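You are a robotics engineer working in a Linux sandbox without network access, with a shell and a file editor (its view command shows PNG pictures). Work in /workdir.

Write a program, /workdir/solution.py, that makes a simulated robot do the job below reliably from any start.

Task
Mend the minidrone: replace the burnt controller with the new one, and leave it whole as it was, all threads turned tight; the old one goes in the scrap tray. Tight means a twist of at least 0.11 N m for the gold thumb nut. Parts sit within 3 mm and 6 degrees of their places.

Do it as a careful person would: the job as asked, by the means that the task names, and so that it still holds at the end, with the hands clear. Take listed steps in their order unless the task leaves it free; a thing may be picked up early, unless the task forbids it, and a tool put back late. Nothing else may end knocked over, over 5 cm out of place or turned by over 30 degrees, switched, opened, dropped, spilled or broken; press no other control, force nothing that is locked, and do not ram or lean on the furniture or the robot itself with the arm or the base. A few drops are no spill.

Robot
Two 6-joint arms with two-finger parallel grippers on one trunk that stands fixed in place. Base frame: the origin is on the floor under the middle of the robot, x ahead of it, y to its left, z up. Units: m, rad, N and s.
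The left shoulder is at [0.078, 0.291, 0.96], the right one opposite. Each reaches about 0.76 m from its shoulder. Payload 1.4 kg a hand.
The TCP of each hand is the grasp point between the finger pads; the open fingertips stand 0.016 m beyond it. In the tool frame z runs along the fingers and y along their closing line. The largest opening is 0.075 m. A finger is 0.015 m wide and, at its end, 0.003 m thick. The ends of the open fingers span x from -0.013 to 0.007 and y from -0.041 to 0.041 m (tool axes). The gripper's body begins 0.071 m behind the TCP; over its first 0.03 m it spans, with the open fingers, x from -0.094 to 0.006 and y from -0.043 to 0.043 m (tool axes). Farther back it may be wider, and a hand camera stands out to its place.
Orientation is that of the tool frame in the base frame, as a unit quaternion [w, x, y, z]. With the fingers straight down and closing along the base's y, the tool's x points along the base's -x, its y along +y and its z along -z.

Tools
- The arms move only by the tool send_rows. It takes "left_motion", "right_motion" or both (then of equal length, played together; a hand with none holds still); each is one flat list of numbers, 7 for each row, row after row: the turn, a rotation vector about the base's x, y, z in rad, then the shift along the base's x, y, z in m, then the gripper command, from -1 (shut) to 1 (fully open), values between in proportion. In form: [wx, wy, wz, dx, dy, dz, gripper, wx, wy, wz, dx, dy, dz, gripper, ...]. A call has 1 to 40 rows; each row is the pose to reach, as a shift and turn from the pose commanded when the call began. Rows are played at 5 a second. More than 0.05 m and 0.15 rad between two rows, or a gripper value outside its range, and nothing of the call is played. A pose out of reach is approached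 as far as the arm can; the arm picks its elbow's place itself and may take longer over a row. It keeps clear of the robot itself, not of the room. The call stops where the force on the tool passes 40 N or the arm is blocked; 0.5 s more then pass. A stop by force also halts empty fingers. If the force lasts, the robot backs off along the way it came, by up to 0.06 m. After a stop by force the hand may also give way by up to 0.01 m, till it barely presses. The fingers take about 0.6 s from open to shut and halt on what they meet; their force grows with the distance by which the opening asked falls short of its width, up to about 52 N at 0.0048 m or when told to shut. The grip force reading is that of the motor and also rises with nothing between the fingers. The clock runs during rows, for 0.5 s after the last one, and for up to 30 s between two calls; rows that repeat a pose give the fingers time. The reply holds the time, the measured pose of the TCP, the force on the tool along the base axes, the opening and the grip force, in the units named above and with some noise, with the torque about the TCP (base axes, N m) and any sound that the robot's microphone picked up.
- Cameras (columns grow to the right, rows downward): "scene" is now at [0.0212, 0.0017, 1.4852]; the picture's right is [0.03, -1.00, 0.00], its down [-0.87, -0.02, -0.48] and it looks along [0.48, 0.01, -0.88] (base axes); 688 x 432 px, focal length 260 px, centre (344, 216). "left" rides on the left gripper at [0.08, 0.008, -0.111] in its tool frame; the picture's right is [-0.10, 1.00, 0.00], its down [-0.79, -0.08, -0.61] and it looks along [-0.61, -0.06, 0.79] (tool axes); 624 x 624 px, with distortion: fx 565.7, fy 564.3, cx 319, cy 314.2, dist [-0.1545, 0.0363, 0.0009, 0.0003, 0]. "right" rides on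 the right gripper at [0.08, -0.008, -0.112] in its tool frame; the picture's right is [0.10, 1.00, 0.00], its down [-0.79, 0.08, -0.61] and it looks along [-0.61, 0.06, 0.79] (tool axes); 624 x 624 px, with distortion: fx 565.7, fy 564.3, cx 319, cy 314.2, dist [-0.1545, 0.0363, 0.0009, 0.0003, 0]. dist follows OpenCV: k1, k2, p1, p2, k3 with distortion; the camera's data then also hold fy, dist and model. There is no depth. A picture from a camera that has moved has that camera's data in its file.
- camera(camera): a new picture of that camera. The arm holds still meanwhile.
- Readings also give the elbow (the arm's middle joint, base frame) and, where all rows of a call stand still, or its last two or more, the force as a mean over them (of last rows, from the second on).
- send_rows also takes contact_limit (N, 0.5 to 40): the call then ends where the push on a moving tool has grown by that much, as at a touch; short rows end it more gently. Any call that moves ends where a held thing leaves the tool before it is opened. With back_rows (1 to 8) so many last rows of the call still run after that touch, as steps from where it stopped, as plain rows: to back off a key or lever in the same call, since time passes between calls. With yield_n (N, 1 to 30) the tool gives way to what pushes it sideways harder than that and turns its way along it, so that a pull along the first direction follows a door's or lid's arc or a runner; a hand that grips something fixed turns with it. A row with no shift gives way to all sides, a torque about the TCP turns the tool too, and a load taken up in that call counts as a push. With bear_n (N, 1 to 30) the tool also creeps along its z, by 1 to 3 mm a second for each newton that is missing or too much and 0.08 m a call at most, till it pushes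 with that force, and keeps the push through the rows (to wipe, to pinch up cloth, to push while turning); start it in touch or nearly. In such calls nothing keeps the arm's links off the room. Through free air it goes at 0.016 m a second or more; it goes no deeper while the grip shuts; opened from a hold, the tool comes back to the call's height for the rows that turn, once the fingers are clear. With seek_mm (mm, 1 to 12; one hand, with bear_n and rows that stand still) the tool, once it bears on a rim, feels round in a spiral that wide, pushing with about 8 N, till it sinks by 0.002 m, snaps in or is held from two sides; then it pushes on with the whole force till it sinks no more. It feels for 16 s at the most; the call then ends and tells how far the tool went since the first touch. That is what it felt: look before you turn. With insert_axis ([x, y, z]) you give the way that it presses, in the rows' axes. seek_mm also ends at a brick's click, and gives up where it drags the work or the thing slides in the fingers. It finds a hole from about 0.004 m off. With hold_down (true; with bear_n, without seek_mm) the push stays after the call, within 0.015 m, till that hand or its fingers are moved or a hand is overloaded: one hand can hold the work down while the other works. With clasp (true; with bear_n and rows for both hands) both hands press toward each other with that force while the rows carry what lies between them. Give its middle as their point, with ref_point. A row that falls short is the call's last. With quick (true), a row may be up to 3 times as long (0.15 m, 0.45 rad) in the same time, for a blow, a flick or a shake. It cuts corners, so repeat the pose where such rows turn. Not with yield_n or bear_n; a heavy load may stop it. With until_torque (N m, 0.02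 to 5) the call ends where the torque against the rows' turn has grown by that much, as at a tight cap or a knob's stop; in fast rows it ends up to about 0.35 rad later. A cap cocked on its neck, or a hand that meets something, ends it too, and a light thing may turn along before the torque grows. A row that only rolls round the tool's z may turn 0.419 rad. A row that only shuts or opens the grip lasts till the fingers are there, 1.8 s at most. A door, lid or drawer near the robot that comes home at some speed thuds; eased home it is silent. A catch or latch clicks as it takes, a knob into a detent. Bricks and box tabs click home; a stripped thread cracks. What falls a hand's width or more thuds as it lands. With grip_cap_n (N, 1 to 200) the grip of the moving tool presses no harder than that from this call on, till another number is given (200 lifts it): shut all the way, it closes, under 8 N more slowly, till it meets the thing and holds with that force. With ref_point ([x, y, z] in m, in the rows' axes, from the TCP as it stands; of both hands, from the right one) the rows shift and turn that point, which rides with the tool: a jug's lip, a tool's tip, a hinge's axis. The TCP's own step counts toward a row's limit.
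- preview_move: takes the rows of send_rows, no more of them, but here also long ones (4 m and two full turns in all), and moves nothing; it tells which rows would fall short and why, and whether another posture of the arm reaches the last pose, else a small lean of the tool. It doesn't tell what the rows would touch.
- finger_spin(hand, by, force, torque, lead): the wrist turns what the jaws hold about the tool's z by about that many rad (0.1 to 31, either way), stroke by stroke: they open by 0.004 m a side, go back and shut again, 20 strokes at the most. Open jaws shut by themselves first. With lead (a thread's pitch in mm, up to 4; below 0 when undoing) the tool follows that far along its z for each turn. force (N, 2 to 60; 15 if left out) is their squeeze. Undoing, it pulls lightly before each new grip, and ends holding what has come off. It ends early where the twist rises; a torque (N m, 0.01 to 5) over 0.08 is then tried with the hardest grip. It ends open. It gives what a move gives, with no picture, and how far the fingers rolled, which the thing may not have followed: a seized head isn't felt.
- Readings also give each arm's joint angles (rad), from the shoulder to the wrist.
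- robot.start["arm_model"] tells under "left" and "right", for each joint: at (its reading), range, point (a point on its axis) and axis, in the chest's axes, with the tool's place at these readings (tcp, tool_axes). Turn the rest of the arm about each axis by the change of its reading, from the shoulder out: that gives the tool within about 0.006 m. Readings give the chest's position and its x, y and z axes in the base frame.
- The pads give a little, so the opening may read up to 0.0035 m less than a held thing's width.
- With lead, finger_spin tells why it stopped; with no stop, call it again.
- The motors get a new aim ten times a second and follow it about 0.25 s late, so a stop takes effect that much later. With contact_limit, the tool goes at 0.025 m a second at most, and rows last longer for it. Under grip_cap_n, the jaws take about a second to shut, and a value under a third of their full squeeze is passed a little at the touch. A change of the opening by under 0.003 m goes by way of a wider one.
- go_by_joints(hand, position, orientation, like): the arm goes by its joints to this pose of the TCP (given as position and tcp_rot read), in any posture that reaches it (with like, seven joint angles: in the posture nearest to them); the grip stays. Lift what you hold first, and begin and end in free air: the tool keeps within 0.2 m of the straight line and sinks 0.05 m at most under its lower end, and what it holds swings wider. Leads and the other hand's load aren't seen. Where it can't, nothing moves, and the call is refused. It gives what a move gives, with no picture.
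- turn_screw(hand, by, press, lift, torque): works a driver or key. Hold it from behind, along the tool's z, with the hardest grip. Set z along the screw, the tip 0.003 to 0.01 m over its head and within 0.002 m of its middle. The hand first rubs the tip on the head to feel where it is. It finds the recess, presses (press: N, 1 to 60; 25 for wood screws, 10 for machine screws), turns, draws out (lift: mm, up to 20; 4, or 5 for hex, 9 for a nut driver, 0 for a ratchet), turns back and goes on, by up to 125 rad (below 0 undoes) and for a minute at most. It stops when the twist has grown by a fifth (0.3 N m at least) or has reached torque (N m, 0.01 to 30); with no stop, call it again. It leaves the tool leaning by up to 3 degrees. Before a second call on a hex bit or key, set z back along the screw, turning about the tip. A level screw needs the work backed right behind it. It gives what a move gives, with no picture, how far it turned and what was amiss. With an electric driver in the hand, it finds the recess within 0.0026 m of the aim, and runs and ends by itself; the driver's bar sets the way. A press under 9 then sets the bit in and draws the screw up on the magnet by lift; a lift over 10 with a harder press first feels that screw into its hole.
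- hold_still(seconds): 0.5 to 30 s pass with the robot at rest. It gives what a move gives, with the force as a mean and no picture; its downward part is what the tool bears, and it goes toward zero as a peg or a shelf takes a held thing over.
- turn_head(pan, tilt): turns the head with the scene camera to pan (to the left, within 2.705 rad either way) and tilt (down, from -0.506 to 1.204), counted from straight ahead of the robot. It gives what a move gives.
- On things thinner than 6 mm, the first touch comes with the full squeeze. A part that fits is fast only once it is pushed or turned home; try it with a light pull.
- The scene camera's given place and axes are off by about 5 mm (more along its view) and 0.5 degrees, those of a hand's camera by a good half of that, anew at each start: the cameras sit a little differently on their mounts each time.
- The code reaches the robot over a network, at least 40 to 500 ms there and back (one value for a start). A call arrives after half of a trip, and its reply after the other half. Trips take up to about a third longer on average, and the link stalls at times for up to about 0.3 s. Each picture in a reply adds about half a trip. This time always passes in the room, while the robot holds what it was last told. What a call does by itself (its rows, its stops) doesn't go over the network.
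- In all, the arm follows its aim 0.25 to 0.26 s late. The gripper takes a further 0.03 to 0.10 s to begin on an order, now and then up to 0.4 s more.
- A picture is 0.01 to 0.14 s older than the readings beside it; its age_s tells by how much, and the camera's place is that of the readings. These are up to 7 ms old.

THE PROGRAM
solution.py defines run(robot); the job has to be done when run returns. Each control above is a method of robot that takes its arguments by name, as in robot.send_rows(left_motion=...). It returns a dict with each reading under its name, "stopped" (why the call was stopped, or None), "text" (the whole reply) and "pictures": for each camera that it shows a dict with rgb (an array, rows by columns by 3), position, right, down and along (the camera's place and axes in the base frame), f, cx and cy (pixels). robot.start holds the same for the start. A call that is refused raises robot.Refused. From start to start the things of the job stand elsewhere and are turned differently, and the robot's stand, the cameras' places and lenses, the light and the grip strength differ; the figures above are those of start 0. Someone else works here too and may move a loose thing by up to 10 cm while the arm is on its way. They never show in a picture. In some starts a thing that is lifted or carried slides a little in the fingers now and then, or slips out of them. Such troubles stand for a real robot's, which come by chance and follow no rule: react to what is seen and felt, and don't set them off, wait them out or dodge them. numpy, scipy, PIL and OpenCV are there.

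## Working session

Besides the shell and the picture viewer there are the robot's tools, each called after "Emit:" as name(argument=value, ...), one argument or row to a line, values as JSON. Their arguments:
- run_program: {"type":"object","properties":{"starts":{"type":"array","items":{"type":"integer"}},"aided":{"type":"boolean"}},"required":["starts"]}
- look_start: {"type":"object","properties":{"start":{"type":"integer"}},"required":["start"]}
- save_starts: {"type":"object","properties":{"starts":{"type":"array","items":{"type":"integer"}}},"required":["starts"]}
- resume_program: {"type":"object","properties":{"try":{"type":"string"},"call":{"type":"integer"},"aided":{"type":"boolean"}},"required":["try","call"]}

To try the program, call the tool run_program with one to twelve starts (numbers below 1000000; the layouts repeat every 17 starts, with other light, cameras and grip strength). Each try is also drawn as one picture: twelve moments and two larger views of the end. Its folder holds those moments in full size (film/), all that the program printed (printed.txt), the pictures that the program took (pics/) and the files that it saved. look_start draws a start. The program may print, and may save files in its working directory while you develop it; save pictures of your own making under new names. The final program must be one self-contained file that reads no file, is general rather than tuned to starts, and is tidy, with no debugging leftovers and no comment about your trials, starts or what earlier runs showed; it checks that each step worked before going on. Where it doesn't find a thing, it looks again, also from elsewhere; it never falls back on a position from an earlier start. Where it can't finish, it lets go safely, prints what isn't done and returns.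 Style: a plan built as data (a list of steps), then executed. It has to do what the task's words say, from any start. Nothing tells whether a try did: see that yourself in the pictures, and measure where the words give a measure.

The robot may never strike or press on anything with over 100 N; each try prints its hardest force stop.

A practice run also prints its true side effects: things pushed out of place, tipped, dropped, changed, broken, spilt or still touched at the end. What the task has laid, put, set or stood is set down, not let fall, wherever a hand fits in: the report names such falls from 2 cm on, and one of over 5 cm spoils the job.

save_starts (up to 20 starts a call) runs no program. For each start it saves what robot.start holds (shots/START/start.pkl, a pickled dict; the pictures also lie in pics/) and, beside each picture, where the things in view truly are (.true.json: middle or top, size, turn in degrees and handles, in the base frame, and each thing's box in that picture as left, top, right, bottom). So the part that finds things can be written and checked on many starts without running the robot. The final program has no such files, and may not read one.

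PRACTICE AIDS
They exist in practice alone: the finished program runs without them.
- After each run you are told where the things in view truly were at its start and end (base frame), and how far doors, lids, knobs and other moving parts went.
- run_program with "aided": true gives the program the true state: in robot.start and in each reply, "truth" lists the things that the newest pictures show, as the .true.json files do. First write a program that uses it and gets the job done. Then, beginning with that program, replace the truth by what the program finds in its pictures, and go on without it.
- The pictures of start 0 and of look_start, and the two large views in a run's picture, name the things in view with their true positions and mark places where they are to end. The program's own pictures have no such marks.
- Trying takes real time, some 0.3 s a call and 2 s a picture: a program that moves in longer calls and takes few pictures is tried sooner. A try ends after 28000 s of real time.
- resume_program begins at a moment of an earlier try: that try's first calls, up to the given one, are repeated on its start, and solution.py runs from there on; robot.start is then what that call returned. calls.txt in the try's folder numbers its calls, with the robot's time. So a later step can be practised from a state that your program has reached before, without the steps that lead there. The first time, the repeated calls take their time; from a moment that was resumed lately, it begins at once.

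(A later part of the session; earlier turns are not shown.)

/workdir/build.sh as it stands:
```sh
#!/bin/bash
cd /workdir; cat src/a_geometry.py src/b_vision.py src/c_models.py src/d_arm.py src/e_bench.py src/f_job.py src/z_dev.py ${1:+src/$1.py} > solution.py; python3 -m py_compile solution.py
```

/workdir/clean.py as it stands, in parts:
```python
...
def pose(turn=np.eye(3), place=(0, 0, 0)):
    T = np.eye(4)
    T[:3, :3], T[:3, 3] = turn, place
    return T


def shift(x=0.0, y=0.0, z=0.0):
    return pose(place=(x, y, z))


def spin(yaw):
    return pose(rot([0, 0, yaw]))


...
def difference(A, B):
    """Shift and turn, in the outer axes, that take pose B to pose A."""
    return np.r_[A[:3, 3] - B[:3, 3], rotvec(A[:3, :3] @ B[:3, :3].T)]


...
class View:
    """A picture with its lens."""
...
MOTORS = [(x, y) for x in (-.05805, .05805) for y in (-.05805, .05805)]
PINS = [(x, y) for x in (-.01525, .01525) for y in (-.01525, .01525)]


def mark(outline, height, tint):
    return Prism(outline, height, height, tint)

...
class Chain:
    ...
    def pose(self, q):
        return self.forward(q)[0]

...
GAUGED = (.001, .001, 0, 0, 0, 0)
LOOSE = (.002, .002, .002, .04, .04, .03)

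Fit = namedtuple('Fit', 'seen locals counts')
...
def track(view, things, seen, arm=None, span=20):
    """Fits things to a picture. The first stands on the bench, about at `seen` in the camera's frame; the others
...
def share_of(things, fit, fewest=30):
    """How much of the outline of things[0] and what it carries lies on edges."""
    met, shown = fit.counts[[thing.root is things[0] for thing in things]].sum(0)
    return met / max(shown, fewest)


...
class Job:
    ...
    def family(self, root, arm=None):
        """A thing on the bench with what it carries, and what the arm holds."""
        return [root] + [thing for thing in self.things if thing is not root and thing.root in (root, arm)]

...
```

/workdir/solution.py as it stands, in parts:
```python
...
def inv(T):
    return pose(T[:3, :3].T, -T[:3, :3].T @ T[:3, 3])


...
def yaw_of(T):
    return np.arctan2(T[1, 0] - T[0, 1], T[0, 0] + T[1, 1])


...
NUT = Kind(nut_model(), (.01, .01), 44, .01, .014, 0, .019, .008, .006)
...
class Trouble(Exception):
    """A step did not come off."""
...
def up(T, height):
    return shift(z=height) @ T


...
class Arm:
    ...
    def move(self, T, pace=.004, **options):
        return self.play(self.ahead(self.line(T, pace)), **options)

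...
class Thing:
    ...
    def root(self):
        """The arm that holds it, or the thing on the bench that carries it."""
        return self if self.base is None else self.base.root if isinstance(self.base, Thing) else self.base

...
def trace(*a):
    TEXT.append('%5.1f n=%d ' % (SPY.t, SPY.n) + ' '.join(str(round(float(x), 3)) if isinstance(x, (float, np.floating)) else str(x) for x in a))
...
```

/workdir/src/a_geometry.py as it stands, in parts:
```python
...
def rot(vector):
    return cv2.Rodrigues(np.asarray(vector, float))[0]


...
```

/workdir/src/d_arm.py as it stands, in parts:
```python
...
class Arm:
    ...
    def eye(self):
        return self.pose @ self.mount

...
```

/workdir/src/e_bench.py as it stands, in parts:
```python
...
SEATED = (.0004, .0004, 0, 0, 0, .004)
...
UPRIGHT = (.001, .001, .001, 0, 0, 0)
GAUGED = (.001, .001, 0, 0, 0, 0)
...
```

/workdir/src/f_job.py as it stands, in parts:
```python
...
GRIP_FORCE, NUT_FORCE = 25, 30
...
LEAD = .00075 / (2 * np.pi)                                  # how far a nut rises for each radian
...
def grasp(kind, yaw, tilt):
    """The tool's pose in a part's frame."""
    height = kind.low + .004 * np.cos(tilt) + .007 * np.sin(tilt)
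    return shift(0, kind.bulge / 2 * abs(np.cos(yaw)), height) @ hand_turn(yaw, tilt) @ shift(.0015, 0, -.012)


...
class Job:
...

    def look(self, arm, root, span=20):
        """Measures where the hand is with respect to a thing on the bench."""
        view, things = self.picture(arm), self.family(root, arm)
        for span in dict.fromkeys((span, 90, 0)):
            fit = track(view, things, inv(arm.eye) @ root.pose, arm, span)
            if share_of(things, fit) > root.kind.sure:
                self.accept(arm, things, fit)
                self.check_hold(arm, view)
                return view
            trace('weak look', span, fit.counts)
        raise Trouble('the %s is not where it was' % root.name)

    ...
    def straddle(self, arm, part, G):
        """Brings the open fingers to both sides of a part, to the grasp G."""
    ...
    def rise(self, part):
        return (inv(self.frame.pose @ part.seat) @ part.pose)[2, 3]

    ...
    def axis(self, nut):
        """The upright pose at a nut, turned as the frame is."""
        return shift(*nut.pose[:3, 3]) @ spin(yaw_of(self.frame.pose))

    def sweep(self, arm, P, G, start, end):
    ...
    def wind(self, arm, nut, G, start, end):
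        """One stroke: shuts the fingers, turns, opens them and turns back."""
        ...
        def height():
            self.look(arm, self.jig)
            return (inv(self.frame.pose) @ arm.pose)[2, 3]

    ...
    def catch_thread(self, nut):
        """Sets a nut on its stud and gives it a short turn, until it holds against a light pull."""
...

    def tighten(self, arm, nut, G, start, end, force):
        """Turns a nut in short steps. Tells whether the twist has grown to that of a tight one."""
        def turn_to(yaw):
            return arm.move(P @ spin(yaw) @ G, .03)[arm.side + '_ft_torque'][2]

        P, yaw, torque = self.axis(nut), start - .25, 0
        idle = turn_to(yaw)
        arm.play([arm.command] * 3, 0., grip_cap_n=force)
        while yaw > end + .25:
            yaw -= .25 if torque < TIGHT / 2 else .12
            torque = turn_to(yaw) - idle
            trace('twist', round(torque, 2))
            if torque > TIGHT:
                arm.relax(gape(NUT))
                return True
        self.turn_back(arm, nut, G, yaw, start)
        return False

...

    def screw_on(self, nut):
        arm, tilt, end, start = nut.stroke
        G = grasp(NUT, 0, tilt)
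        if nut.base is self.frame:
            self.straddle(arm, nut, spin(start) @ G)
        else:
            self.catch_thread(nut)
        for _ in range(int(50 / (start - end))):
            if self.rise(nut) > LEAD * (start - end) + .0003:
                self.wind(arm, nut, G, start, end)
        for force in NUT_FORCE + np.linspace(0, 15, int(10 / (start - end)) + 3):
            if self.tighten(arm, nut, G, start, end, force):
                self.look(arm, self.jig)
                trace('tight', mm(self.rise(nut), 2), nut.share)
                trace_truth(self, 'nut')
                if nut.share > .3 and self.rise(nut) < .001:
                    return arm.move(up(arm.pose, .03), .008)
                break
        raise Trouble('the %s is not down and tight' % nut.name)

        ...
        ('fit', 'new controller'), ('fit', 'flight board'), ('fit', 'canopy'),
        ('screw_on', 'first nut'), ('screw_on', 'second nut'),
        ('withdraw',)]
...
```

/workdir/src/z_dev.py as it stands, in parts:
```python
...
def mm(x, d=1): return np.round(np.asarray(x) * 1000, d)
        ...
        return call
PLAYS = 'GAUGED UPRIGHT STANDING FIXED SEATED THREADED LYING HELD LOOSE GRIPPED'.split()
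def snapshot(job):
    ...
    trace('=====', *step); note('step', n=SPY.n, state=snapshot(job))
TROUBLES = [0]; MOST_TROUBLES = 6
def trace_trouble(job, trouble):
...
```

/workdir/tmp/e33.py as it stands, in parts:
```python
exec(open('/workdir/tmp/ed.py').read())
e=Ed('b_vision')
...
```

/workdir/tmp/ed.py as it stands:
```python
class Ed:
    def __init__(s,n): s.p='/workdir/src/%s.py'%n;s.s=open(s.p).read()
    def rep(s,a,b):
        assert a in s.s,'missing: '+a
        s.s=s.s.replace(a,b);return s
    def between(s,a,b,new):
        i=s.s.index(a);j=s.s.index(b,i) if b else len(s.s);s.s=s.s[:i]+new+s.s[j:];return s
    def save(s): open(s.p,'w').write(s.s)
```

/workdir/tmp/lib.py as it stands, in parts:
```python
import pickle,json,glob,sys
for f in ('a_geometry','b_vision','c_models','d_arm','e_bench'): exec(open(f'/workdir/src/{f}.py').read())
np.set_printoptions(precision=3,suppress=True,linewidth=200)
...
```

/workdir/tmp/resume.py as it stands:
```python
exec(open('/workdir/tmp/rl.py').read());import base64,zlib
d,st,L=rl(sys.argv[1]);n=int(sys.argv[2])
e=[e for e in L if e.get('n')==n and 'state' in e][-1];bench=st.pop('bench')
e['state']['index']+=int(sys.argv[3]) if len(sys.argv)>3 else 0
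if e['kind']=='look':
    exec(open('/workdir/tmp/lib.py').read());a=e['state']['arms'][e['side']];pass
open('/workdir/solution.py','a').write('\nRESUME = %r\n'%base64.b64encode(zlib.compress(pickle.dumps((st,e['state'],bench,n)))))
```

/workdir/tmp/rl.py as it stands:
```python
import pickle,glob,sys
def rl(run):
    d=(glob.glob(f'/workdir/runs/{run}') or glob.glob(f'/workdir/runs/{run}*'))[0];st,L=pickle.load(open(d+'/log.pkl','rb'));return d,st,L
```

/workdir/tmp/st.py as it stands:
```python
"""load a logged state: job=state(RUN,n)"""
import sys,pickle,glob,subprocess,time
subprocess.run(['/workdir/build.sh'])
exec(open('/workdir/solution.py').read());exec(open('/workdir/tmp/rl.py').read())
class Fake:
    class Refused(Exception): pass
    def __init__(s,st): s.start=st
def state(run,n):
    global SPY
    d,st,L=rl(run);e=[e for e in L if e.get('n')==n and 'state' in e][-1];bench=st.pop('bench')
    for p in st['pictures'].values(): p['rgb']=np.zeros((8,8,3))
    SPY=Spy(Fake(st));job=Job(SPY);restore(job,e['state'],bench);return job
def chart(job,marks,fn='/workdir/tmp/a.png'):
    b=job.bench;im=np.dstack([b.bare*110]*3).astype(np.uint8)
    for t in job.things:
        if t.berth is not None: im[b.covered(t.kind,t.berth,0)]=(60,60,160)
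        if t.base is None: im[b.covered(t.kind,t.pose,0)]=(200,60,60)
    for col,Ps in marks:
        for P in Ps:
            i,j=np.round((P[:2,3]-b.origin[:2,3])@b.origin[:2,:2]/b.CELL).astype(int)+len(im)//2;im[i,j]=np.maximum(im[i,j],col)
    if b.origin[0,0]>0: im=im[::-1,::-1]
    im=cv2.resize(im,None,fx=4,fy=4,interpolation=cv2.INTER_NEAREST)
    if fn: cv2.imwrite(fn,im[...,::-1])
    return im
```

```bash
cd /workdir && cp -r src old/src_039b && cat > tmp/e1.py <<'EOF'
exec(open('/workdir/tmp/ed.py').read())
Ed('e_bench').rep("""LOOSE = (.002, .002, .002, .04, .04, .03)
""","""PERCHED = (.001, .001, .001, .02, .02, .015)
LOOSE = (.002, .002, .002, .04, .04, .03)
""").save()
Ed('c_models').rep("""PINS = [(x, y) for x in (-.01525, .01525) for y in (-.01525, .01525)]
""","""PINS = [(x, y) for x in (-.01525, .01525) for y in (-.01525, .01525)]
# The drone's poses in its jig when the feet of one side stand on the rims of their cups.
PERCHES = [spin(way) @ shift(-.058, 0, .009) @ pose(rot([0, -.07, 0])) @ shift(.058, 0, -.009) @ spin(-way)
           for way in np.arange(4) * np.pi / 2]
""").save()
Ed('z_dev').rep("'GAUGED UPRIGHT","'PERCHED GAUGED UPRIGHT").rep("MOST_TROUBLES = 6","MOST_TROUBLES = 12").save()
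EOF
python3 tmp/e1.py
cat > tmp/p1.py <<'EOF'
"""offline: shares of stances. p1.py RUN n..."""
exec(open('/workdir/tmp/st.py').read())
import importlib
from PIL import Image
def looks(run):
    d,st,L=rl(run);out={};files={c:sorted(glob.glob(d+f'/pics/*_{c}.png'),key=lambda f:int(f.split('/')[-1].split('_')[0])) for c in('left','right','scene')};cnt={c:max(0,len(files[c])-sum(c in e['o']['pictures'] for e in L if e['kind']=='call')) for c in files}
    for e in L:
        if e['kind']=='call':
            for c,p in e['o']['pictures'].items():
                out[e['n']]=dict(n=e['n'],file=files[c][cnt[c]] if cnt[c]<len(files[c]) else None,meta=p,truth=e['o'].get('truth'));cnt[c]+=1
        elif e['kind']=='look': out[e['n']].update(e)
    return out
def pic(o): return dict(o['meta'],rgb=np.array(Image.open(o['file']).convert('RGB')))
def stances(job,o):
    arm={a.side:a for a in job.arms}[o['side']];view=View(pic(o));things=job.family(job.jig,arm);out=[]
    for local,play in [(job.frame.seat,SEATED)]+[(P,PERCHED) for P in PERCHES]:
        job.frame.local,job.frame.play=local,play
        fit=track(view,things,o['seen'],arm,0)
        out.append((share_of(things,fit),fit.counts[0,0]/max(1,fit.counts[0,1]),fit.counts[1,0]/max(1,fit.counts[1,1]),fit.counts[1,1],fit.locals[1]))
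    return out
if __name__=='__main__':
    run=sys.argv[1];Ls=looks(run);lo,hi=map(int,sys.argv[2:4])
    for n,o in Ls.items():
        if lo<=n<=hi and 'poses' in o and 'jig' in o['poses']:
            t=time.time();job=state(run,n);r=stances(job,o);b=max(r,key=lambda x:x[0])
            print(n,o['tag'],' | '.join('%.2f j%.2f f%.2f'%x[:3] for x in r),int(b[3]),mm(difference(b[4],np.eye(4)),0),round(time.time()-t,1))
EOF
python3 tmp/p1.py 039_start52 40 119
```

```text
40 ('unscrew', 'first nut') 0.78 j1.00 f0.78 | 0.50 j1.00 f0.44 | 0.43 j1.00 f0.53 | 0.31 j0.97 f0.33 | 0.75 j1.00 f0.67 105 [ 0. -0.  0.  0.  0. -0.] 2.9
42 ('unscrew', 'first nut') 0.82 j1.00 f0.81 | 0.48 j0.98 f0.45 | 0.42 j1.00 f0.47 | 0.31 j0.97 f0.31 | 0.79 j1.00 f0.77 104 [ 0. -0.  0.  0.  0.  0.] 2.8
44 ('unscrew', 'first nut') 0.79 j1.00 f0.81 | 0.50 j0.98 f0.43 | 0.41 j1.00 f0.47 | 0.30 j0.97 f0.20 | 0.78 j0.98 f0.79 105 [ 0. -0.  0.  0.  0.  0.] 2.8
46 ('unscrew', 'first nut') 0.77 j1.00 f0.81 | 0.53 j1.00 f0.49 | 0.43 j0.97 f0.47 | 0.36 j0.95 f0.38 | 0.77 j0.98 f0.79 103 [ 0. -0.  0.  0.  0.  0.] 2.0
53 ('unscrew', 'first nut') 0.54 j0.88 f0.35 | 0.87 j1.00 f0.85 | 0.90 j0.98 f0.87 | 0.34 j0.97 f0.32 | 0.90 j0.97 f0.84 92 [  2.  -0.   3. -33. -44. -17.] 1.9
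59 ('unscrew', 'first nut') 0.58 j0.97 f0.30 | 0.84 j1.00 f0.82 | 0.88 j1.00 f0.84 | 0.39 j1.00 f0.39 | 0.88 j1.00 f0.82 97 [  2.  -0.   3. -32. -42. -17.] 2.4
61 ('unscrew', 'first nut') 0.47 j0.88 f0.25 | 0.71 j1.00 f0.82 | 0.62 j1.00 f0.80 | 0.34 j0.97 f0.20 | 0.82 j0.92 f0.83 106 [  2.  -0.   3. -32. -45. -19.] 3.5
63 ('unscrew', 'first nut') 0.45 j0.94 f0.23 | 0.71 j1.00 f0.81 | 0.62 j1.00 f0.78 | 0.35 j0.94 f0.21 | 0.80 j0.95 f0.82 107 [  2.  -0.   3. -28. -44. -19.] 1.9
65 ('unscrew', 'first nut') 0.43 j0.91 f0.20 | 0.69 j1.00 f0.81 | 0.50 j1.00 f0.53 | 0.34 j0.98 f0.24 | 0.81 j0.97 f0.84 107 [  2.  -0.   3. -27. -47. -17.] 2.0
73 ('unscrew', 'first nut') 0.55 j0.98 f0.28 | 0.72 j1.00 f0.85 | 0.83 j1.00 f0.83 | 0.48 j1.00 f0.33 | 0.87 j1.00 f0.85 103 [  2.  -0.   3. -31. -42. -17.] 1.9
79 ('unscrew', 'first nut') 0.56 j0.97 f0.31 | 0.85 j0.98 f0.83 | 0.86 j1.00 f0.84 | 0.49 j1.00 f0.32 | 0.87 j1.00 f0.84 100 [  2.  -0.   3. -33. -43. -17.] 2.2
81 ('unscrew', 'first nut') 0.45 j0.91 f0.21 | 0.71 j1.00 f0.82 | 0.60 j1.00 f0.73 | 0.35 j0.97 f0.22 | 0.80 j0.95 f0.83 106 [  2.  -0.   3. -31. -47. -17.] 3.0
83 ('unscrew', 'first nut') 0.45 j0.87 f0.22 | 0.71 j1.00 f0.81 | 0.50 j1.00 f0.53 | 0.35 j0.92 f0.22 | 0.79 j0.94 f0.80 110 [  2.   0.   4. -30. -46. -19.] 2.2
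91 ('unscrew', 'first nut') 0.55 j0.93 f0.29 | 0.68 j0.98 f0.75 | 0.85 j1.00 f0.82 | 0.50 j1.00 f0.35 | 0.86 j0.99 f0.82 105 [  2.  -0.   3. -32. -42. -17.] 2.8
97 ('unscrew', 'first nut') 0.55 j0.97 f0.30 | 0.74 j0.99 f0.82 | 0.88 j1.00 f0.86 | 0.45 j0.98 f0.29 | 0.87 j1.00 f0.83 99 [  2.  -0.   4.  -8. -48. -11.] 2.8
99 ('unscrew', 'first nut') 0.68 j0.25 f0.84 | 0.80 j0.94 f0.83 | 0.35 j0.29 f0.60 | 0.26 j0.29 f0.46 | 0.78 j0.79 f0.84 105 [  2.   0.   5.  -7. -47.  -9.] 3.6
101 ('unscrew', 'first nut') 0.69 j0.27 f0.86 | 0.82 j0.95 f0.86 | 0.35 j0.28 f0.54 | 0.26 j0.30 f0.43 | 0.81 j0.85 f0.85 106 [  2.   0.   5.  -6. -47.  -9.] 2.9
105 ('unscrew', 'first nut') 0.69 j0.35 f0.80 | 0.40 j0.38 f0.48 | 0.33 j0.38 f0.50 | 0.21 j0.38 f0.26 | 0.77 j0.82 f0.78 109 [  2.   1.   6.  -9. -29.  -9.] 2.6
108 ('unscrew', 'first nut') 0.67 j0.27 f0.83 | 0.77 j0.88 f0.83 | 0.33 j0.30 f0.52 | 0.25 j0.31 f0.41 | 0.76 j0.80 f0.81 108 [  2.   0.   5.  -6. -47.  -8.] 2.4
112 ('unscrew', 'first nut') 0.69 j0.35 f0.85 | 0.41 j0.35 f0.50 | 0.35 j0.31 f0.54 | 0.21 j0.31 f0.34 | 0.78 j0.81 f0.83 110 [  2.   1.   6.  -8. -27. -10.] 1.9
116 ('unscrew', 'first nut') 0.82 j0.81 f0.76 | 0.36 j0.83 f0.30 | 0.70 j0.78 f0.73 | 0.72 j0.84 f0.61 | 0.43 j0.82 f0.39 153 [-0.  0.  0.  0.  0. -0.] 2.4
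119 ('unscrew', 'first nut') 0.81 j0.79 f0.76 | 0.36 j0.81 f0.31 | 0.72 j0.80 f0.76 | 0.73 j0.82 f0.65 | 0.60 j0.82 f0.56 158 [-0.  0.  0.  0.  0.  0.] 2.1
```

```bash
cd /workdir && ls runs | tail -50 | tr '\n' ' '; cat > tmp/p2.py <<'EOF'
"""offline: stances on all low-share looks of some batches"""
import sys
args=sys.argv[1:];__name__='x'
exec(open('/workdir/tmp/p1.py').read())
for pat in args:
  for d in sorted(glob.glob('/workdir/runs/%s*'%pat)):
    run=d.split('/')[-1]
    if not glob.glob(d+'/log.pkl'): continue
    try: Ls=looks(run)
    except Exception as e: print(run,'skip',e);continue
    low=[];tot=0
    for n,o in Ls.items():
        if 'poses' in o and 'jig' in o['poses'] and o['file']:
            tot+=1;c=o['counts'];fr=[t for t in o['state']['things'] if t['name']=='frame'][0]
            if fr['play']=='SEATED' and min(c['jig'][0]/max(1,c['jig'][1]),c['frame'][0]/max(1,c['frame'][1]))<.4: low.append(n)
    print(run,'low',len(low),'of',tot,flush=True)
    if run=='039_start52': continue
    for n in low[::max(1,len(low)//6)]:
        o=Ls[n];job=state(run,n);r=stances(job,o);b=max(r[1:],key=lambda x:x[0])
        print('  ',n,o['tag'],'seat %.2f j%.2f f%.2f'%r[0][:3],'| best %.2f j%.2f f%.2f'%b[:3],int(b[3]),mm(difference(b[4],np.eye(4)),0),'  <<<<' if b[0]>r[0][0]+.05 else '',flush=True)
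EOF
timeout 560 python3 tmp/p2.py 039
```

```text
031_start30 031_start31 031_start32 031_start33 032_start18 032_start21 032_start34 032_start38 033_start38 034_start34 035_start34 036_start40 036_start41 036_start42 036_start43 036_start44 036_start45 036_start46 036_start47 036_start48 036_start49 036_start50 036_start55 037_start100 037_start101 037_start102 037_start103 037_start104 037_start105 037_start106 037_start107 037_start108 037_start109 037_start110 037_start111 038_start100 038_start101 038_start106 039_start51 039_start52 039_start53 039_start57 039_start64 039_start65 039_start66 039_start67 039_start68 039_start72 039_start82 039_start84 039_start51 low 5 of 164
   476 ('fit', 'canopy') seat 0.49 j0.61 f0.36 | best 0.55 j0.62 f0.45 109 [-2.  1.  3. 33.  2. -7.]   <<<<
   542 ('screw_on', 'first nut') seat 0.70 j1.00 f0.38 | best 0.64 j0.96 f0.24 116 [ -1.  -0.   2.  -3. -10.  -3.] 
   544 ('screw_on', 'first nut') seat 0.67 j0.96 f0.29 | best 0.63 j0.93 f0.22 104 [ -1.  -0.   2.  -6. -13.  -5.] 
   546 ('screw_on', 'first nut') seat 0.69 j0.96 f0.35 | best 0.64 j1.00 f0.26 109 [ -1.  -0.   2.  -4. -11.  -4.] 
   551 ('screw_on', 'first nut') seat 0.68 j0.96 f0.37 | best 0.65 j1.00 f0.33 111 [  0.   1.   4.  -0. -18.   0.] 
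039_start52 low 16 of 51
039_start53 low 2 of 144
   167 ('set_aside', 'canopy') seat 0.69 j0.91 f0.34 | best 0.76 j0.91 f0.53 122 [ 0. -2.  1. -8.  3. -1.]   <<<<
   518 ('screw_on', 'first nut') seat 0.57 j0.96 f0.32 | best 0.55 j1.00 f0.23 130 [-1.  1.  2.  5. -8. -5.] 
039_start57 low 0 of 120
039_start64 low 0 of 131
039_start65 low 3 of 126
   353 ('screw_on', 'first nut') seat 0.69 j1.00 f0.39 | best 0.67 j0.93 f0.33 111 [  0.   1.   4.   0. -21.  -0.] 
   359 ('screw_on', 'first nut') seat 0.70 j0.98 f0.40 | best 0.69 j0.93 f0.38 110 [  0.   1.   4.  -1. -19.   0.] 
   361 ('screw_on', 'first nut') seat 0.72 j1.00 f0.44 | best 0.71 j1.00 f0.42 117 [  0.   1.   3.  -0. -25.   3.] 
039_start66 low 0 of 116
039_start67 low 4 of 136
   342 ('screw_on', 'first nut') seat 0.67 j1.00 f0.40 | best 0.69 j0.96 f0.35 113 [  0.   1.   4.  -5. -27.   2.] 
   346 ('screw_on', 'first nut') seat 0.66 j1.00 f0.36 | best 0.64 j1.00 f0.32 106 [  0.   1.   4.  -2. -18.  -0.] 
   355 ('screw_on', 'first nut') seat 0.64 j0.97 f0.38 | best 0.56 j0.93 f0.27 111 [  1.   0.   4.  -4. -39.   3.] 
   364 ('screw_on', 'first nut') seat 0.59 j1.00 f0.29 | best 0.63 j1.00 f0.38 119 [  0.   1.   3.   3. -18.   2.] 
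039_start68 low 3 of 141
   418 ('screw_on', 'first nut') seat 0.68 j1.00 f0.33 | best 0.68 j1.00 f0.32 121 [ -1.   1.   2.  -0. -11.   2.] 
   420 ('screw_on', 'first nut') seat 0.68 j1.00 f0.41 | best 0.58 j1.00 f0.27 118 [ -0.   1.   3.   4. -43.   2.] 
   422 ('screw_on', 'first nut') seat 0.70 j1.00 f0.36 | best 0.60 j0.88 f0.29 117 [ -0.   1.   2.   1. -40.   0.] 
039_start72 low 6 of 164
   568 ('screw_on', 'first nut') seat 0.65 j1.00 f0.38 | best 0.53 j1.00 f0.26 113 [  0.   1.   3.  12. -41.   3.] 
   570 ('screw_on', 'first nut') seat 0.64 j1.00 f0.37 | best 0.54 j1.00 f0.28 107 [  0.   1.   3.   6. -59.  -7.] 
   572 ('screw_on', 'first nut') seat 0.65 j1.00 f0.38 | best 0.54 j1.00 f0.28 102 [  0.   1.   3.   6. -62.  -7.] 
   574 ('screw_on', 'first nut') seat 0.66 j1.00 f0.36 | best 0.54 j1.00 f0.30 95 [  0.   1.   3.   3. -61.  -7.] 
   576 ('screw_on', 'first nut') seat 0.63 j1.00 f0.34 | best 0.54 j1.00 f0.29 110 [  0.   1.   3.   6. -61.  -6.] 
   581 ('screw_on', 'first nut') seat 0.63 j0.92 f0.38 | best 0.55 j1.00 f0.28 118 [  0.   1.   3.  11. -37.   5.] 
039_start82 low 12 of 146
   55 ('unscrew', 'first nut') seat 0.65 j0.43 f0.63 | best 0.33 j0.65 f0.29 155 [  1.  -1.   4.  10. -63.  13.] 
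   394 ('screw_on', 'first nut') seat 0.62 j0.91 f0.26 | best 0.62 j0.89 f0.27 93 [  0.   2.   3.   9. -18.   2.] 
   401 ('screw_on', 'first nut') seat 0.61 j0.89 f0.23 | best 0.54 j0.89 f0.24 89 [  1.   1.   4.  -3. -51.  -7.] 
   412 ('screw_on', 'first nut') seat 0.63 j0.90 f0.37 | best 0.62 j0.82 f0.33 104 [  0.   1.   3.   5. -18.  -1.] 
   416 ('screw_on', 'first nut') seat 0.62 j0.89 f0.35 | best 0.65 j0.89 f0.36 109 [  0.   1.   3.   6. -21.  -1.] 
   423 ('screw_on', 'first nut') seat 0.61 j0.98 f0.29 | best 0.62 j0.80 f0.31 107 [  0.   1.   3.   4. -21.   0.] 
039_start84 low 5 of 127
   322 ('screw_on', 'first nut') seat 0.69 j1.00 f0.39 | best 0.58 j0.96 f0.28 125 [ -0.   0.   3.   5. -42.   2.] 
   324 ('screw_on', 'first nut') seat 0.68 j0.97 f0.37 | best 0.65 j1.00 f0.36 121 [  0.   1.   4.  -0. -20.   4.] 
   326 ('screw_on', 'first nut') seat 0.68 j0.96 f0.37 | best 0.60 j0.92 f0.29 114 [ -0.   0.   3.   4. -46.   1.] 
   328 ('screw_on', 'first nut') seat 0.69 j0.96 f0.35 | best 0.58 j0.90 f0.28 109 [  0.   0.   4.  10. -63.   5.] 
   333 ('screw_on', 'first nut') seat 0.70 j0.98 f0.39 | best 0.67 j1.00 f0.37 122 [  0.   1.   3.  -1. -21.   2.] 
```

```bash
cd /workdir && cat > tmp/e1.py <<'EOF'
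exec(open('/workdir/tmp/ed.py').read())
E=Ed('f_job')
E.rep("""    def look(self, arm, root, span=20):
""","""    def stance(self, view, arm, things, fit):
        \"\"\"Where a fit does not match both jig and drone, tries whether the drone stands on the rims of its cups.\"\"\"
        def poorer(fit):
            return min(met / max(shown, 20) for met, shown in fit.counts[:2])

        frame, fits = self.frame, []
        if frame.play is LOOSE or frame.play is SEATED and poorer(fit) > .4:
            return fit
        for local, play in [(frame.seat, SEATED)] + [(P, PERCHED) for P in PERCHES + [frame.local]]:
            frame.local, frame.play = local, play
            other = track(view, things, fit.seen, arm, 0)
            fits.append((poorer(other) + .3 * (play is SEATED), other, local, play))
        _, fit, frame.local, frame.play = max(fits, key=lambda entry: entry[0])
        trace('stance', frame.play is PERCHED and 'PERCHED', np.round([entry[0] for entry in fits], 2))
        return fit

    def look(self, arm, root, span=20):
""")
E.rep("""            fit = track(view, things, inv(arm.eye) @ root.pose, arm, span)
            if share_of""","""            fit = track(view, things, inv(arm.eye) @ root.pose, arm, span)
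            fit = self.stance(view, arm, things, fit) if root is self.jig else fit
            if share_of""")
E.rep('''        """The upright pose at a nut, turned as the frame is."""
        return shift(*nut.pose[:3, 3]) @ spin(yaw_of(self.frame.pose))
''','''        """The upright pose at a nut, turned as the frame is. To turn it there draws a perched drone into its cups."""
        P = self.jig.pose @ nut.local if nut.base is self.frame and self.frame.play is PERCHED else nut.pose
        return shift(*P[:3, 3]) @ spin(yaw_of(self.frame.pose))
''')
E.between("    def screw_on(self, nut):","        for force in NUT_FORCE + np.linspace",'''    def screw_on(self, nut):
        self.run_on(nut, .0003)
        arm, tilt, end, start = nut.stroke
        G = grasp(NUT, 0, tilt)
''')
E.rep("    def screw_on(self, nut):",'''    def start_on(self, nut):
        """Gives a nut its first turns, so that it keeps its end of the canopy on the stud."""
        arm = self.run_on(nut, .0035)
        arm.move(up(arm.pose, .03), .008)

    def screw_on(self, nut):''')
E.rep("    def tighten(self, arm, nut, G, start, end, force):",'''    def run_on(self, nut, height):
        """Winds a nut down its stud to within a stroke of a height."""
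        arm, tilt, end, start = nut.stroke
        G = grasp(NUT, 0, tilt)
        if nut.base is self.frame:
            self.straddle(arm, nut, spin(start) @ G)
        else:
            self.catch_thread(nut)
        for _ in range(int(50 / (start - end))):
            if self.rise(nut) < height + LEAD * (start - end):
                return arm
            self.wind(arm, nut, G, start, end)
        raise Trouble('the %s does not run down' % nut.name)

    def tighten(self, arm, nut, G, start, end, force):''')
E.rep("""('screw_on', 'first nut'), ('screw_on', 'second nut'),""","""('start_on', 'first nut'), ('screw_on', 'second nut'), ('screw_on', 'first nut'),""")
E.save()
EOF
python3 tmp/e1.py; ./build.sh; grep -n "def run_on" -A18 src/f_job.py | head -30; grep -n "def start_on" -A22 src/f_job.py; python3 tmp/resume.py 039_start52 49; tail -c 200 solution.py | head -c 50
```

```text
582:    def run_on(self, nut, height):
583-        """Winds a nut down its stud to within a stroke of a height."""
584-        arm, tilt, end, start = nut.stroke
585-        G = grasp(NUT, 0, tilt)
586-        if nut.base is self.frame:
587-            self.straddle(arm, nut, spin(start) @ G)
588-        else:
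589-            self.catch_thread(nut)
590-        for _ in range(int(50 / (start - end))):
591-            if self.rise(nut) < height + LEAD * (start - end):
592-                return arm
593-            self.wind(arm, nut, G, start, end)
594-        raise Trouble('the %s does not run down' % nut.name)
595-
596-    def tighten(self, arm, nut, G, start, end, force):
597-        """Turns a nut in short steps. Tells whether the twist has grown to that of a tight one."""
598-        def turn_to(yaw):
599-            return arm.move(P @ spin(yaw) @ G, .03)[arm.side + '_ft_torque'][2]
600-
740:    def start_on(self, nut):
741-        """Gives a nut its first turns, so that it keeps its end of the canopy on the stud."""
742-        arm = self.run_on(nut, .0035)
743-        arm.move(up(arm.pose, .03), .008)
744-
745-    def screw_on(self, nut):
746-        self.run_on(nut, .0003)
747-        arm, tilt, end, start = nut.stroke
748-        G = grasp(NUT, 0, tilt)
749-        for force in NUT_FORCE + np.linspace(0, 15, int(10 / (start - end)) + 3):
750-            if self.tighten(arm, nut, G, start, end, force):
751-                self.look(arm, self.jig)
752-                trace('tight', mm(self.rise(nut), 2), nut.share)
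753-                trace_truth(self, 'nut')
754-                if nut.share > .3 and self.rise(nut) < .001:
755-                    return arm.move(up(arm.pose, .03), .008)
756-                break
757-        raise Trouble('the %s is not down and tight' % nut.name)
758-
759-    def withdraw(self):
760-        for arm in self.arms:
761-            arm.rest()
762-
/1v2aRH9jkP2SR73u9b5/gb1zkjy/zM4v8ot/tv2aPf2mRPzjJ
```

Emit:
resume_program(
  try="039_start52",
  call=49,
  aided=true,
)

```text
start 52: the program ran to its end; ended at 1179 s after 521 calls; force stops 0; side effects: none; picture: runs/040_start52/film.png
truly, at the start (base frame, m): new controller middle [0.407, -0.203, 0.784], turned -63.0 degrees; purple flight board middle [0.384, -0.04, 0.82], turned -90.0 degrees; canopy plate middle [0.384, -0.04, 0.842], turned -90.0 degrees; gold thumb nut middle [0.384, 0.002, 0.844], turned -90.0 degrees; gold thumb nut middle [0.384, -0.082, 0.844], turned -90.0 degrees; burnt controller middle [0.384, -0.036, 0.811], turned -90.0 degrees; scrap tray top [0.371, 0.132, 0.784], turned 90.0 degrees; scrap tray middle [0.371, 0.132, 0.794], turned -90.0 degrees; minidrone frame middle [0.384, -0.04, 0.815], turned -90.0 degrees; orange left-turning propeller middle [0.576, -0.2, 0.783], turned -171.0 degrees; orange right-turning propeller middle [0.561, -0.342, 0.783], turned -134.0 degrees
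truly, at the end (base frame, m): new controller middle [0.384, -0.036, 0.811], turned -91.0 degrees; purple flight board middle [0.383, -0.04, 0.82], turned -91.0 degrees; canopy plate middle [0.384, -0.039, 0.842], turned -90.0 degrees; gold thumb nut middle [0.384, 0.002, 0.844], turned 101.0 degrees; gold thumb nut middle [0.384, -0.082, 0.844], turned 74.0 degrees; burnt controller middle [0.377, 0.139, 0.788], turned -135.0 degrees; scrap tray top [0.371, 0.132, 0.784], turned 90.0 degrees; scrap tray middle [0.371, 0.132, 0.794], turned -90.0 degrees; orange right-turning propeller middle [0.561, -0.342, 0.783], turned -134.0 degrees; spare battery connector middle [0.613, -0.453, 0.784], turned 131.0 degrees; minidrone frame middle [0.384, -0.04, 0.815], turned -90.0 degrees; battery lead middle [0.626, -0.511, 0.79]; purple battery plug middle [0.639, -0.451, 0.784], turned 96.0 degrees; orange left-turning propeller middle [0.576, -0.2, 0.783], turned -171.0 degrees; battery lead middle [0.634, -0.511, 0.79]; purple flight battery middle [0.62, -0.595, 0.795], turned -92.0 degrees
truly, parts that move: arm switch turns from -16 (shut) to 16 (open) degrees: -16 at the start, -16 to -16 on the way, -16 at the end; beeper switch turns from -16 (shut) to 16 (open) degrees: -16 at the start, -16 to -16 on the way, -16 at the end; transmitter model wheel turns from 0 (shut) to 360 (open) degrees: -0 at the start, -0 to -0 on the way, -0 at the end
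Trouble: the arm stopped: stopped in row 10 (right hand): the held thing left the tool; the commanded pose is now the measured one.
Trouble: the arm stopped: stopped in row 3 (right hand): the held thing left the tool; the commanded pose is now the measured one.
1179.4 n=570 MENDED []
```

```bash
cd /workdir && grep -n "stance\|TROUBLE\|=====\|truth\|tight\|pulled" runs/040_start52/trace.txt | cut -c1-200; head -24 runs/040_start52/trace.txt | cut -c1-200
```

```text
1:  0.0 n=49 ===== unscrew first nut
3:164.9 n=51 stance PERCHED [0.65 0.86 0.85 0.38 0.85 0.86]
5:169.9 n=53 stance PERCHED [0.48 0.82 0.84 0.22 0.82 0.83]
8:174.8 n=55 stance PERCHED [0.57 0.83 0.83 0.22 0.71 0.83]
11:179.9 n=57 stance PERCHED [0.61 0.82 0.84 0.23 0.68 0.82]
15:185.5 n=61 stance PERCHED [0.57 0.84 0.82 0.22 0.43 0.83]
20:192.4 n=64 TROUBLE the arm stopped: stopped in row 10 (right hand): the held thing left the tool; the commanded pose is now the measured one play:621 < comes_off:1437 < unscrew:1555 < take_step:168
21:192.4 n=64    truth [('gold t', [-1.0, 42.0, 64.0], -90.0, 0), ('gold t', [0.0, -42.0, 69.0], -90.0, 0)]
35:226.1 n=82 TROUBLE the arm stopped: stopped in row 3 (right hand): the held thing left the tool; the commanded pose is now the measured one play:621 < move:647 < comes_off:1442 < unscrew:1555 < tak
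36:226.1 n=82    truth [('gold t', [0.0, 42.0, 64.0], -90.0, 0), ('gold t', [0.0, -42.0, 69.0], -104.0, 0)]
54:269.9 n=107 pulled 8.3 lift 3.7 gain 3.6
56:272.6 n=109 ===== set_aside first nut
67:294.2 n=123 ===== unscrew second nut
109:430.4 n=171 pulled 10.3 lift 3.0 gain 1.7
111:432.1 n=173 pulled 11.1 lift 3.7 gain 2.2
113:434.8 n=175 ===== set_aside second nut
124:456.8 n=190 ===== set_aside canopy
144:503.0 n=216 ===== read_arrow flight board
147:506.9 n=218 ===== set_aside flight board
166:544.0 n=242 ===== scrap burnt controller
187:601.5 n=273 ===== fit new controller
219:671.6 n=316 ===== fit flight board
248:718.7 n=345 ===== fit canopy
270:757.4 n=370 ===== start_on first nut
301:822.7 n=409 pulled 6.3 lift 2.8 gain 0.4
308:848.0 n=418 ===== screw_on second nut
335:908.7 n=453 pulled 5.5 lift 2.6 gain 0.2
383:1039.2 n=509 tight 0.12 0.842
384:1039.2 n=509    truth [('gold t', [0.0, 42.0, 64.0], 101.0, 0), ('gold t', [0.0, -42.0, 68.0], 23.0, 0)]
385:1042.1 n=510 ===== screw_on first nut
434:1172.2 n=568 tight 0.28 0.829
435:1172.2 n=568    truth [('gold t', [0.0, 42.0, 64.0], 101.0, 0), ('gold t', [0.0, -42.0, 64.0], 74.0, 0)]
436:1174.8 n=569 ===== withdraw
  0.0 n=49 ===== unscrew first nut
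  0.0 n=49 stroke right [ 0.26 -1.21  2.39]
164.9 n=51 stance PERCHED [0.65 0.86 0.85 0.38 0.85 0.86]
164.9 n=51    look jig jig:60/60 fra:82/95 bur:0/2 fli:3/13 can:57/63 fir:65/70 sec:0/0 jump [0.7 4.2 0.2]
169.9 n=53 stance PERCHED [0.48 0.82 0.84 0.22 0.82 0.83]
169.9 n=53    look jig jig:58/58 fra:85/102 bur:0/6 fli:9/18 can:45/70 fir:62/70 sec:0/0 jump [-0.9 -3.8 -0.7]
169.9 n=53 servo [ -0.1  -7.2   1.9 -25.3  15.5 -24.6]
174.8 n=55 stance PERCHED [0.57 0.83 0.83 0.22 0.71 0.83]
174.8 n=55    look jig jig:60/62 fra:87/106 bur:0/7 fli:9/20 can:61/81 fir:61/70 sec:0/0 jump [-1.4 -1.  -0.4]
174.8 n=55 servo [ -0.   -2.6   2.1  -4.8   7.5 -11.2]
179.9 n=57 stance PERCHED [0.61 0.82 0.84 0.23 0.68 0.82]
179.9 n=57    look jig jig:62/62 fra:88/105 bur:0/9 fli:8/17 can:60/89 fir:64/70 sec:0/0 jump [ 0.1 -0.6  0. ]
179.9 n=57 servo [ -0.2  -1.2  -0.2 -10.9   3.6  -9.4]
185.5 n=60 lowered 0.9
185.5 n=61 stance PERCHED [0.57 0.84 0.82 0.22 0.43 0.83]
185.5 n=61    look jig jig:64/64 fra:89/107 bur:0/12 fli:13/25 can:57/94 fir:64/70 sec:9/10 jump [-0.9  1.8 -0.4]
185.5 n=61 straddle [ 0.3 -1.   0.4 -4.1 -0.2 -1.6]
188.6 n=62 gap 0.019
191.2 n=63 STOPPED stopped in row 10 (right hand): the held thing left the tool; the commanded pose is now the measured one
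192.4 n=64 TROUBLE the arm stopped: stopped in row 10 (right hand): the held thing left the tool; the commanded pose is now the measured one play:621 < comes_off:1437 < unscrew:1555 < take_step:1681
192.4 n=64    truth [('gold t', [-1.0, 42.0, 64.0], -90.0, 0), ('gold t', [0.0, -42.0, 69.0], -90.0, 0)]
195.6 n=66 stroke right [ 0.26 -1.21  2.39]
202.4 n=68    look jig jig:64/64 fra:75/105 bur:0/3 fli:11/16 can:41/51 fir:64/70 sec:0/0 jump [-3.2 -3.  -0.2]
206.3 n=70    look jig jig:62/62 fra:82/107 bur:5/8 fli:12/18 can:54/78 fir:63/70 sec:0/0 jump [ 0.7 -1.7 -0.6]
```

View /workdir/runs/040_start52/film.png

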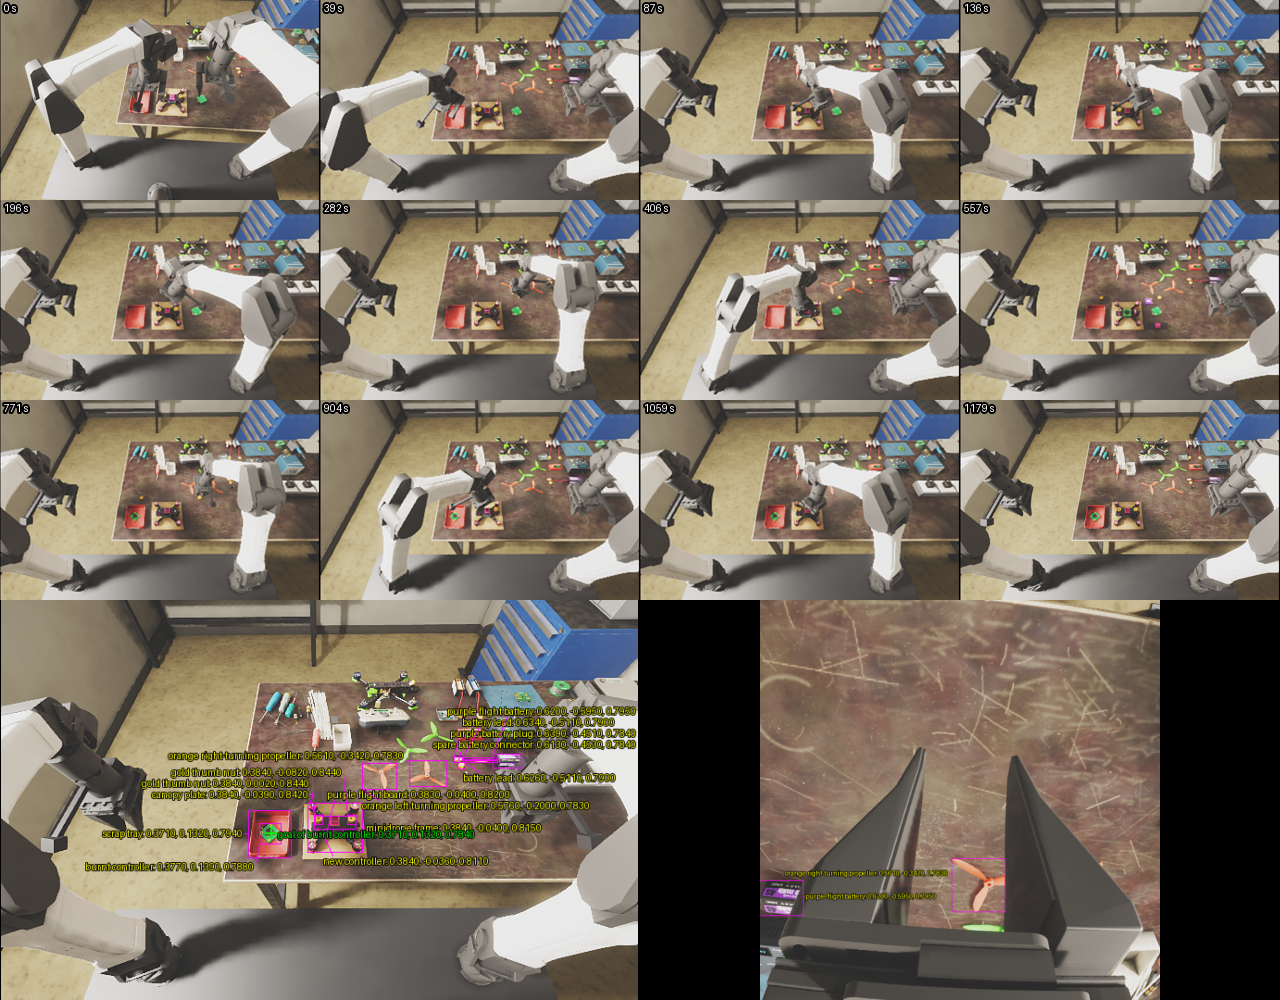

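```bash
cd /workdir && ./build.sh && cp -r src old/src_041 && grep -c RESUME solution.py && tail -3 solution.py | cut -c1-150
```

```text
4
    undone = job.carry_out(PLAN[first:])
    if undone: job.give_up()
    trace('UNDONE' if undone else 'MENDED', undone[:1]); print(TEXT[-1])
```

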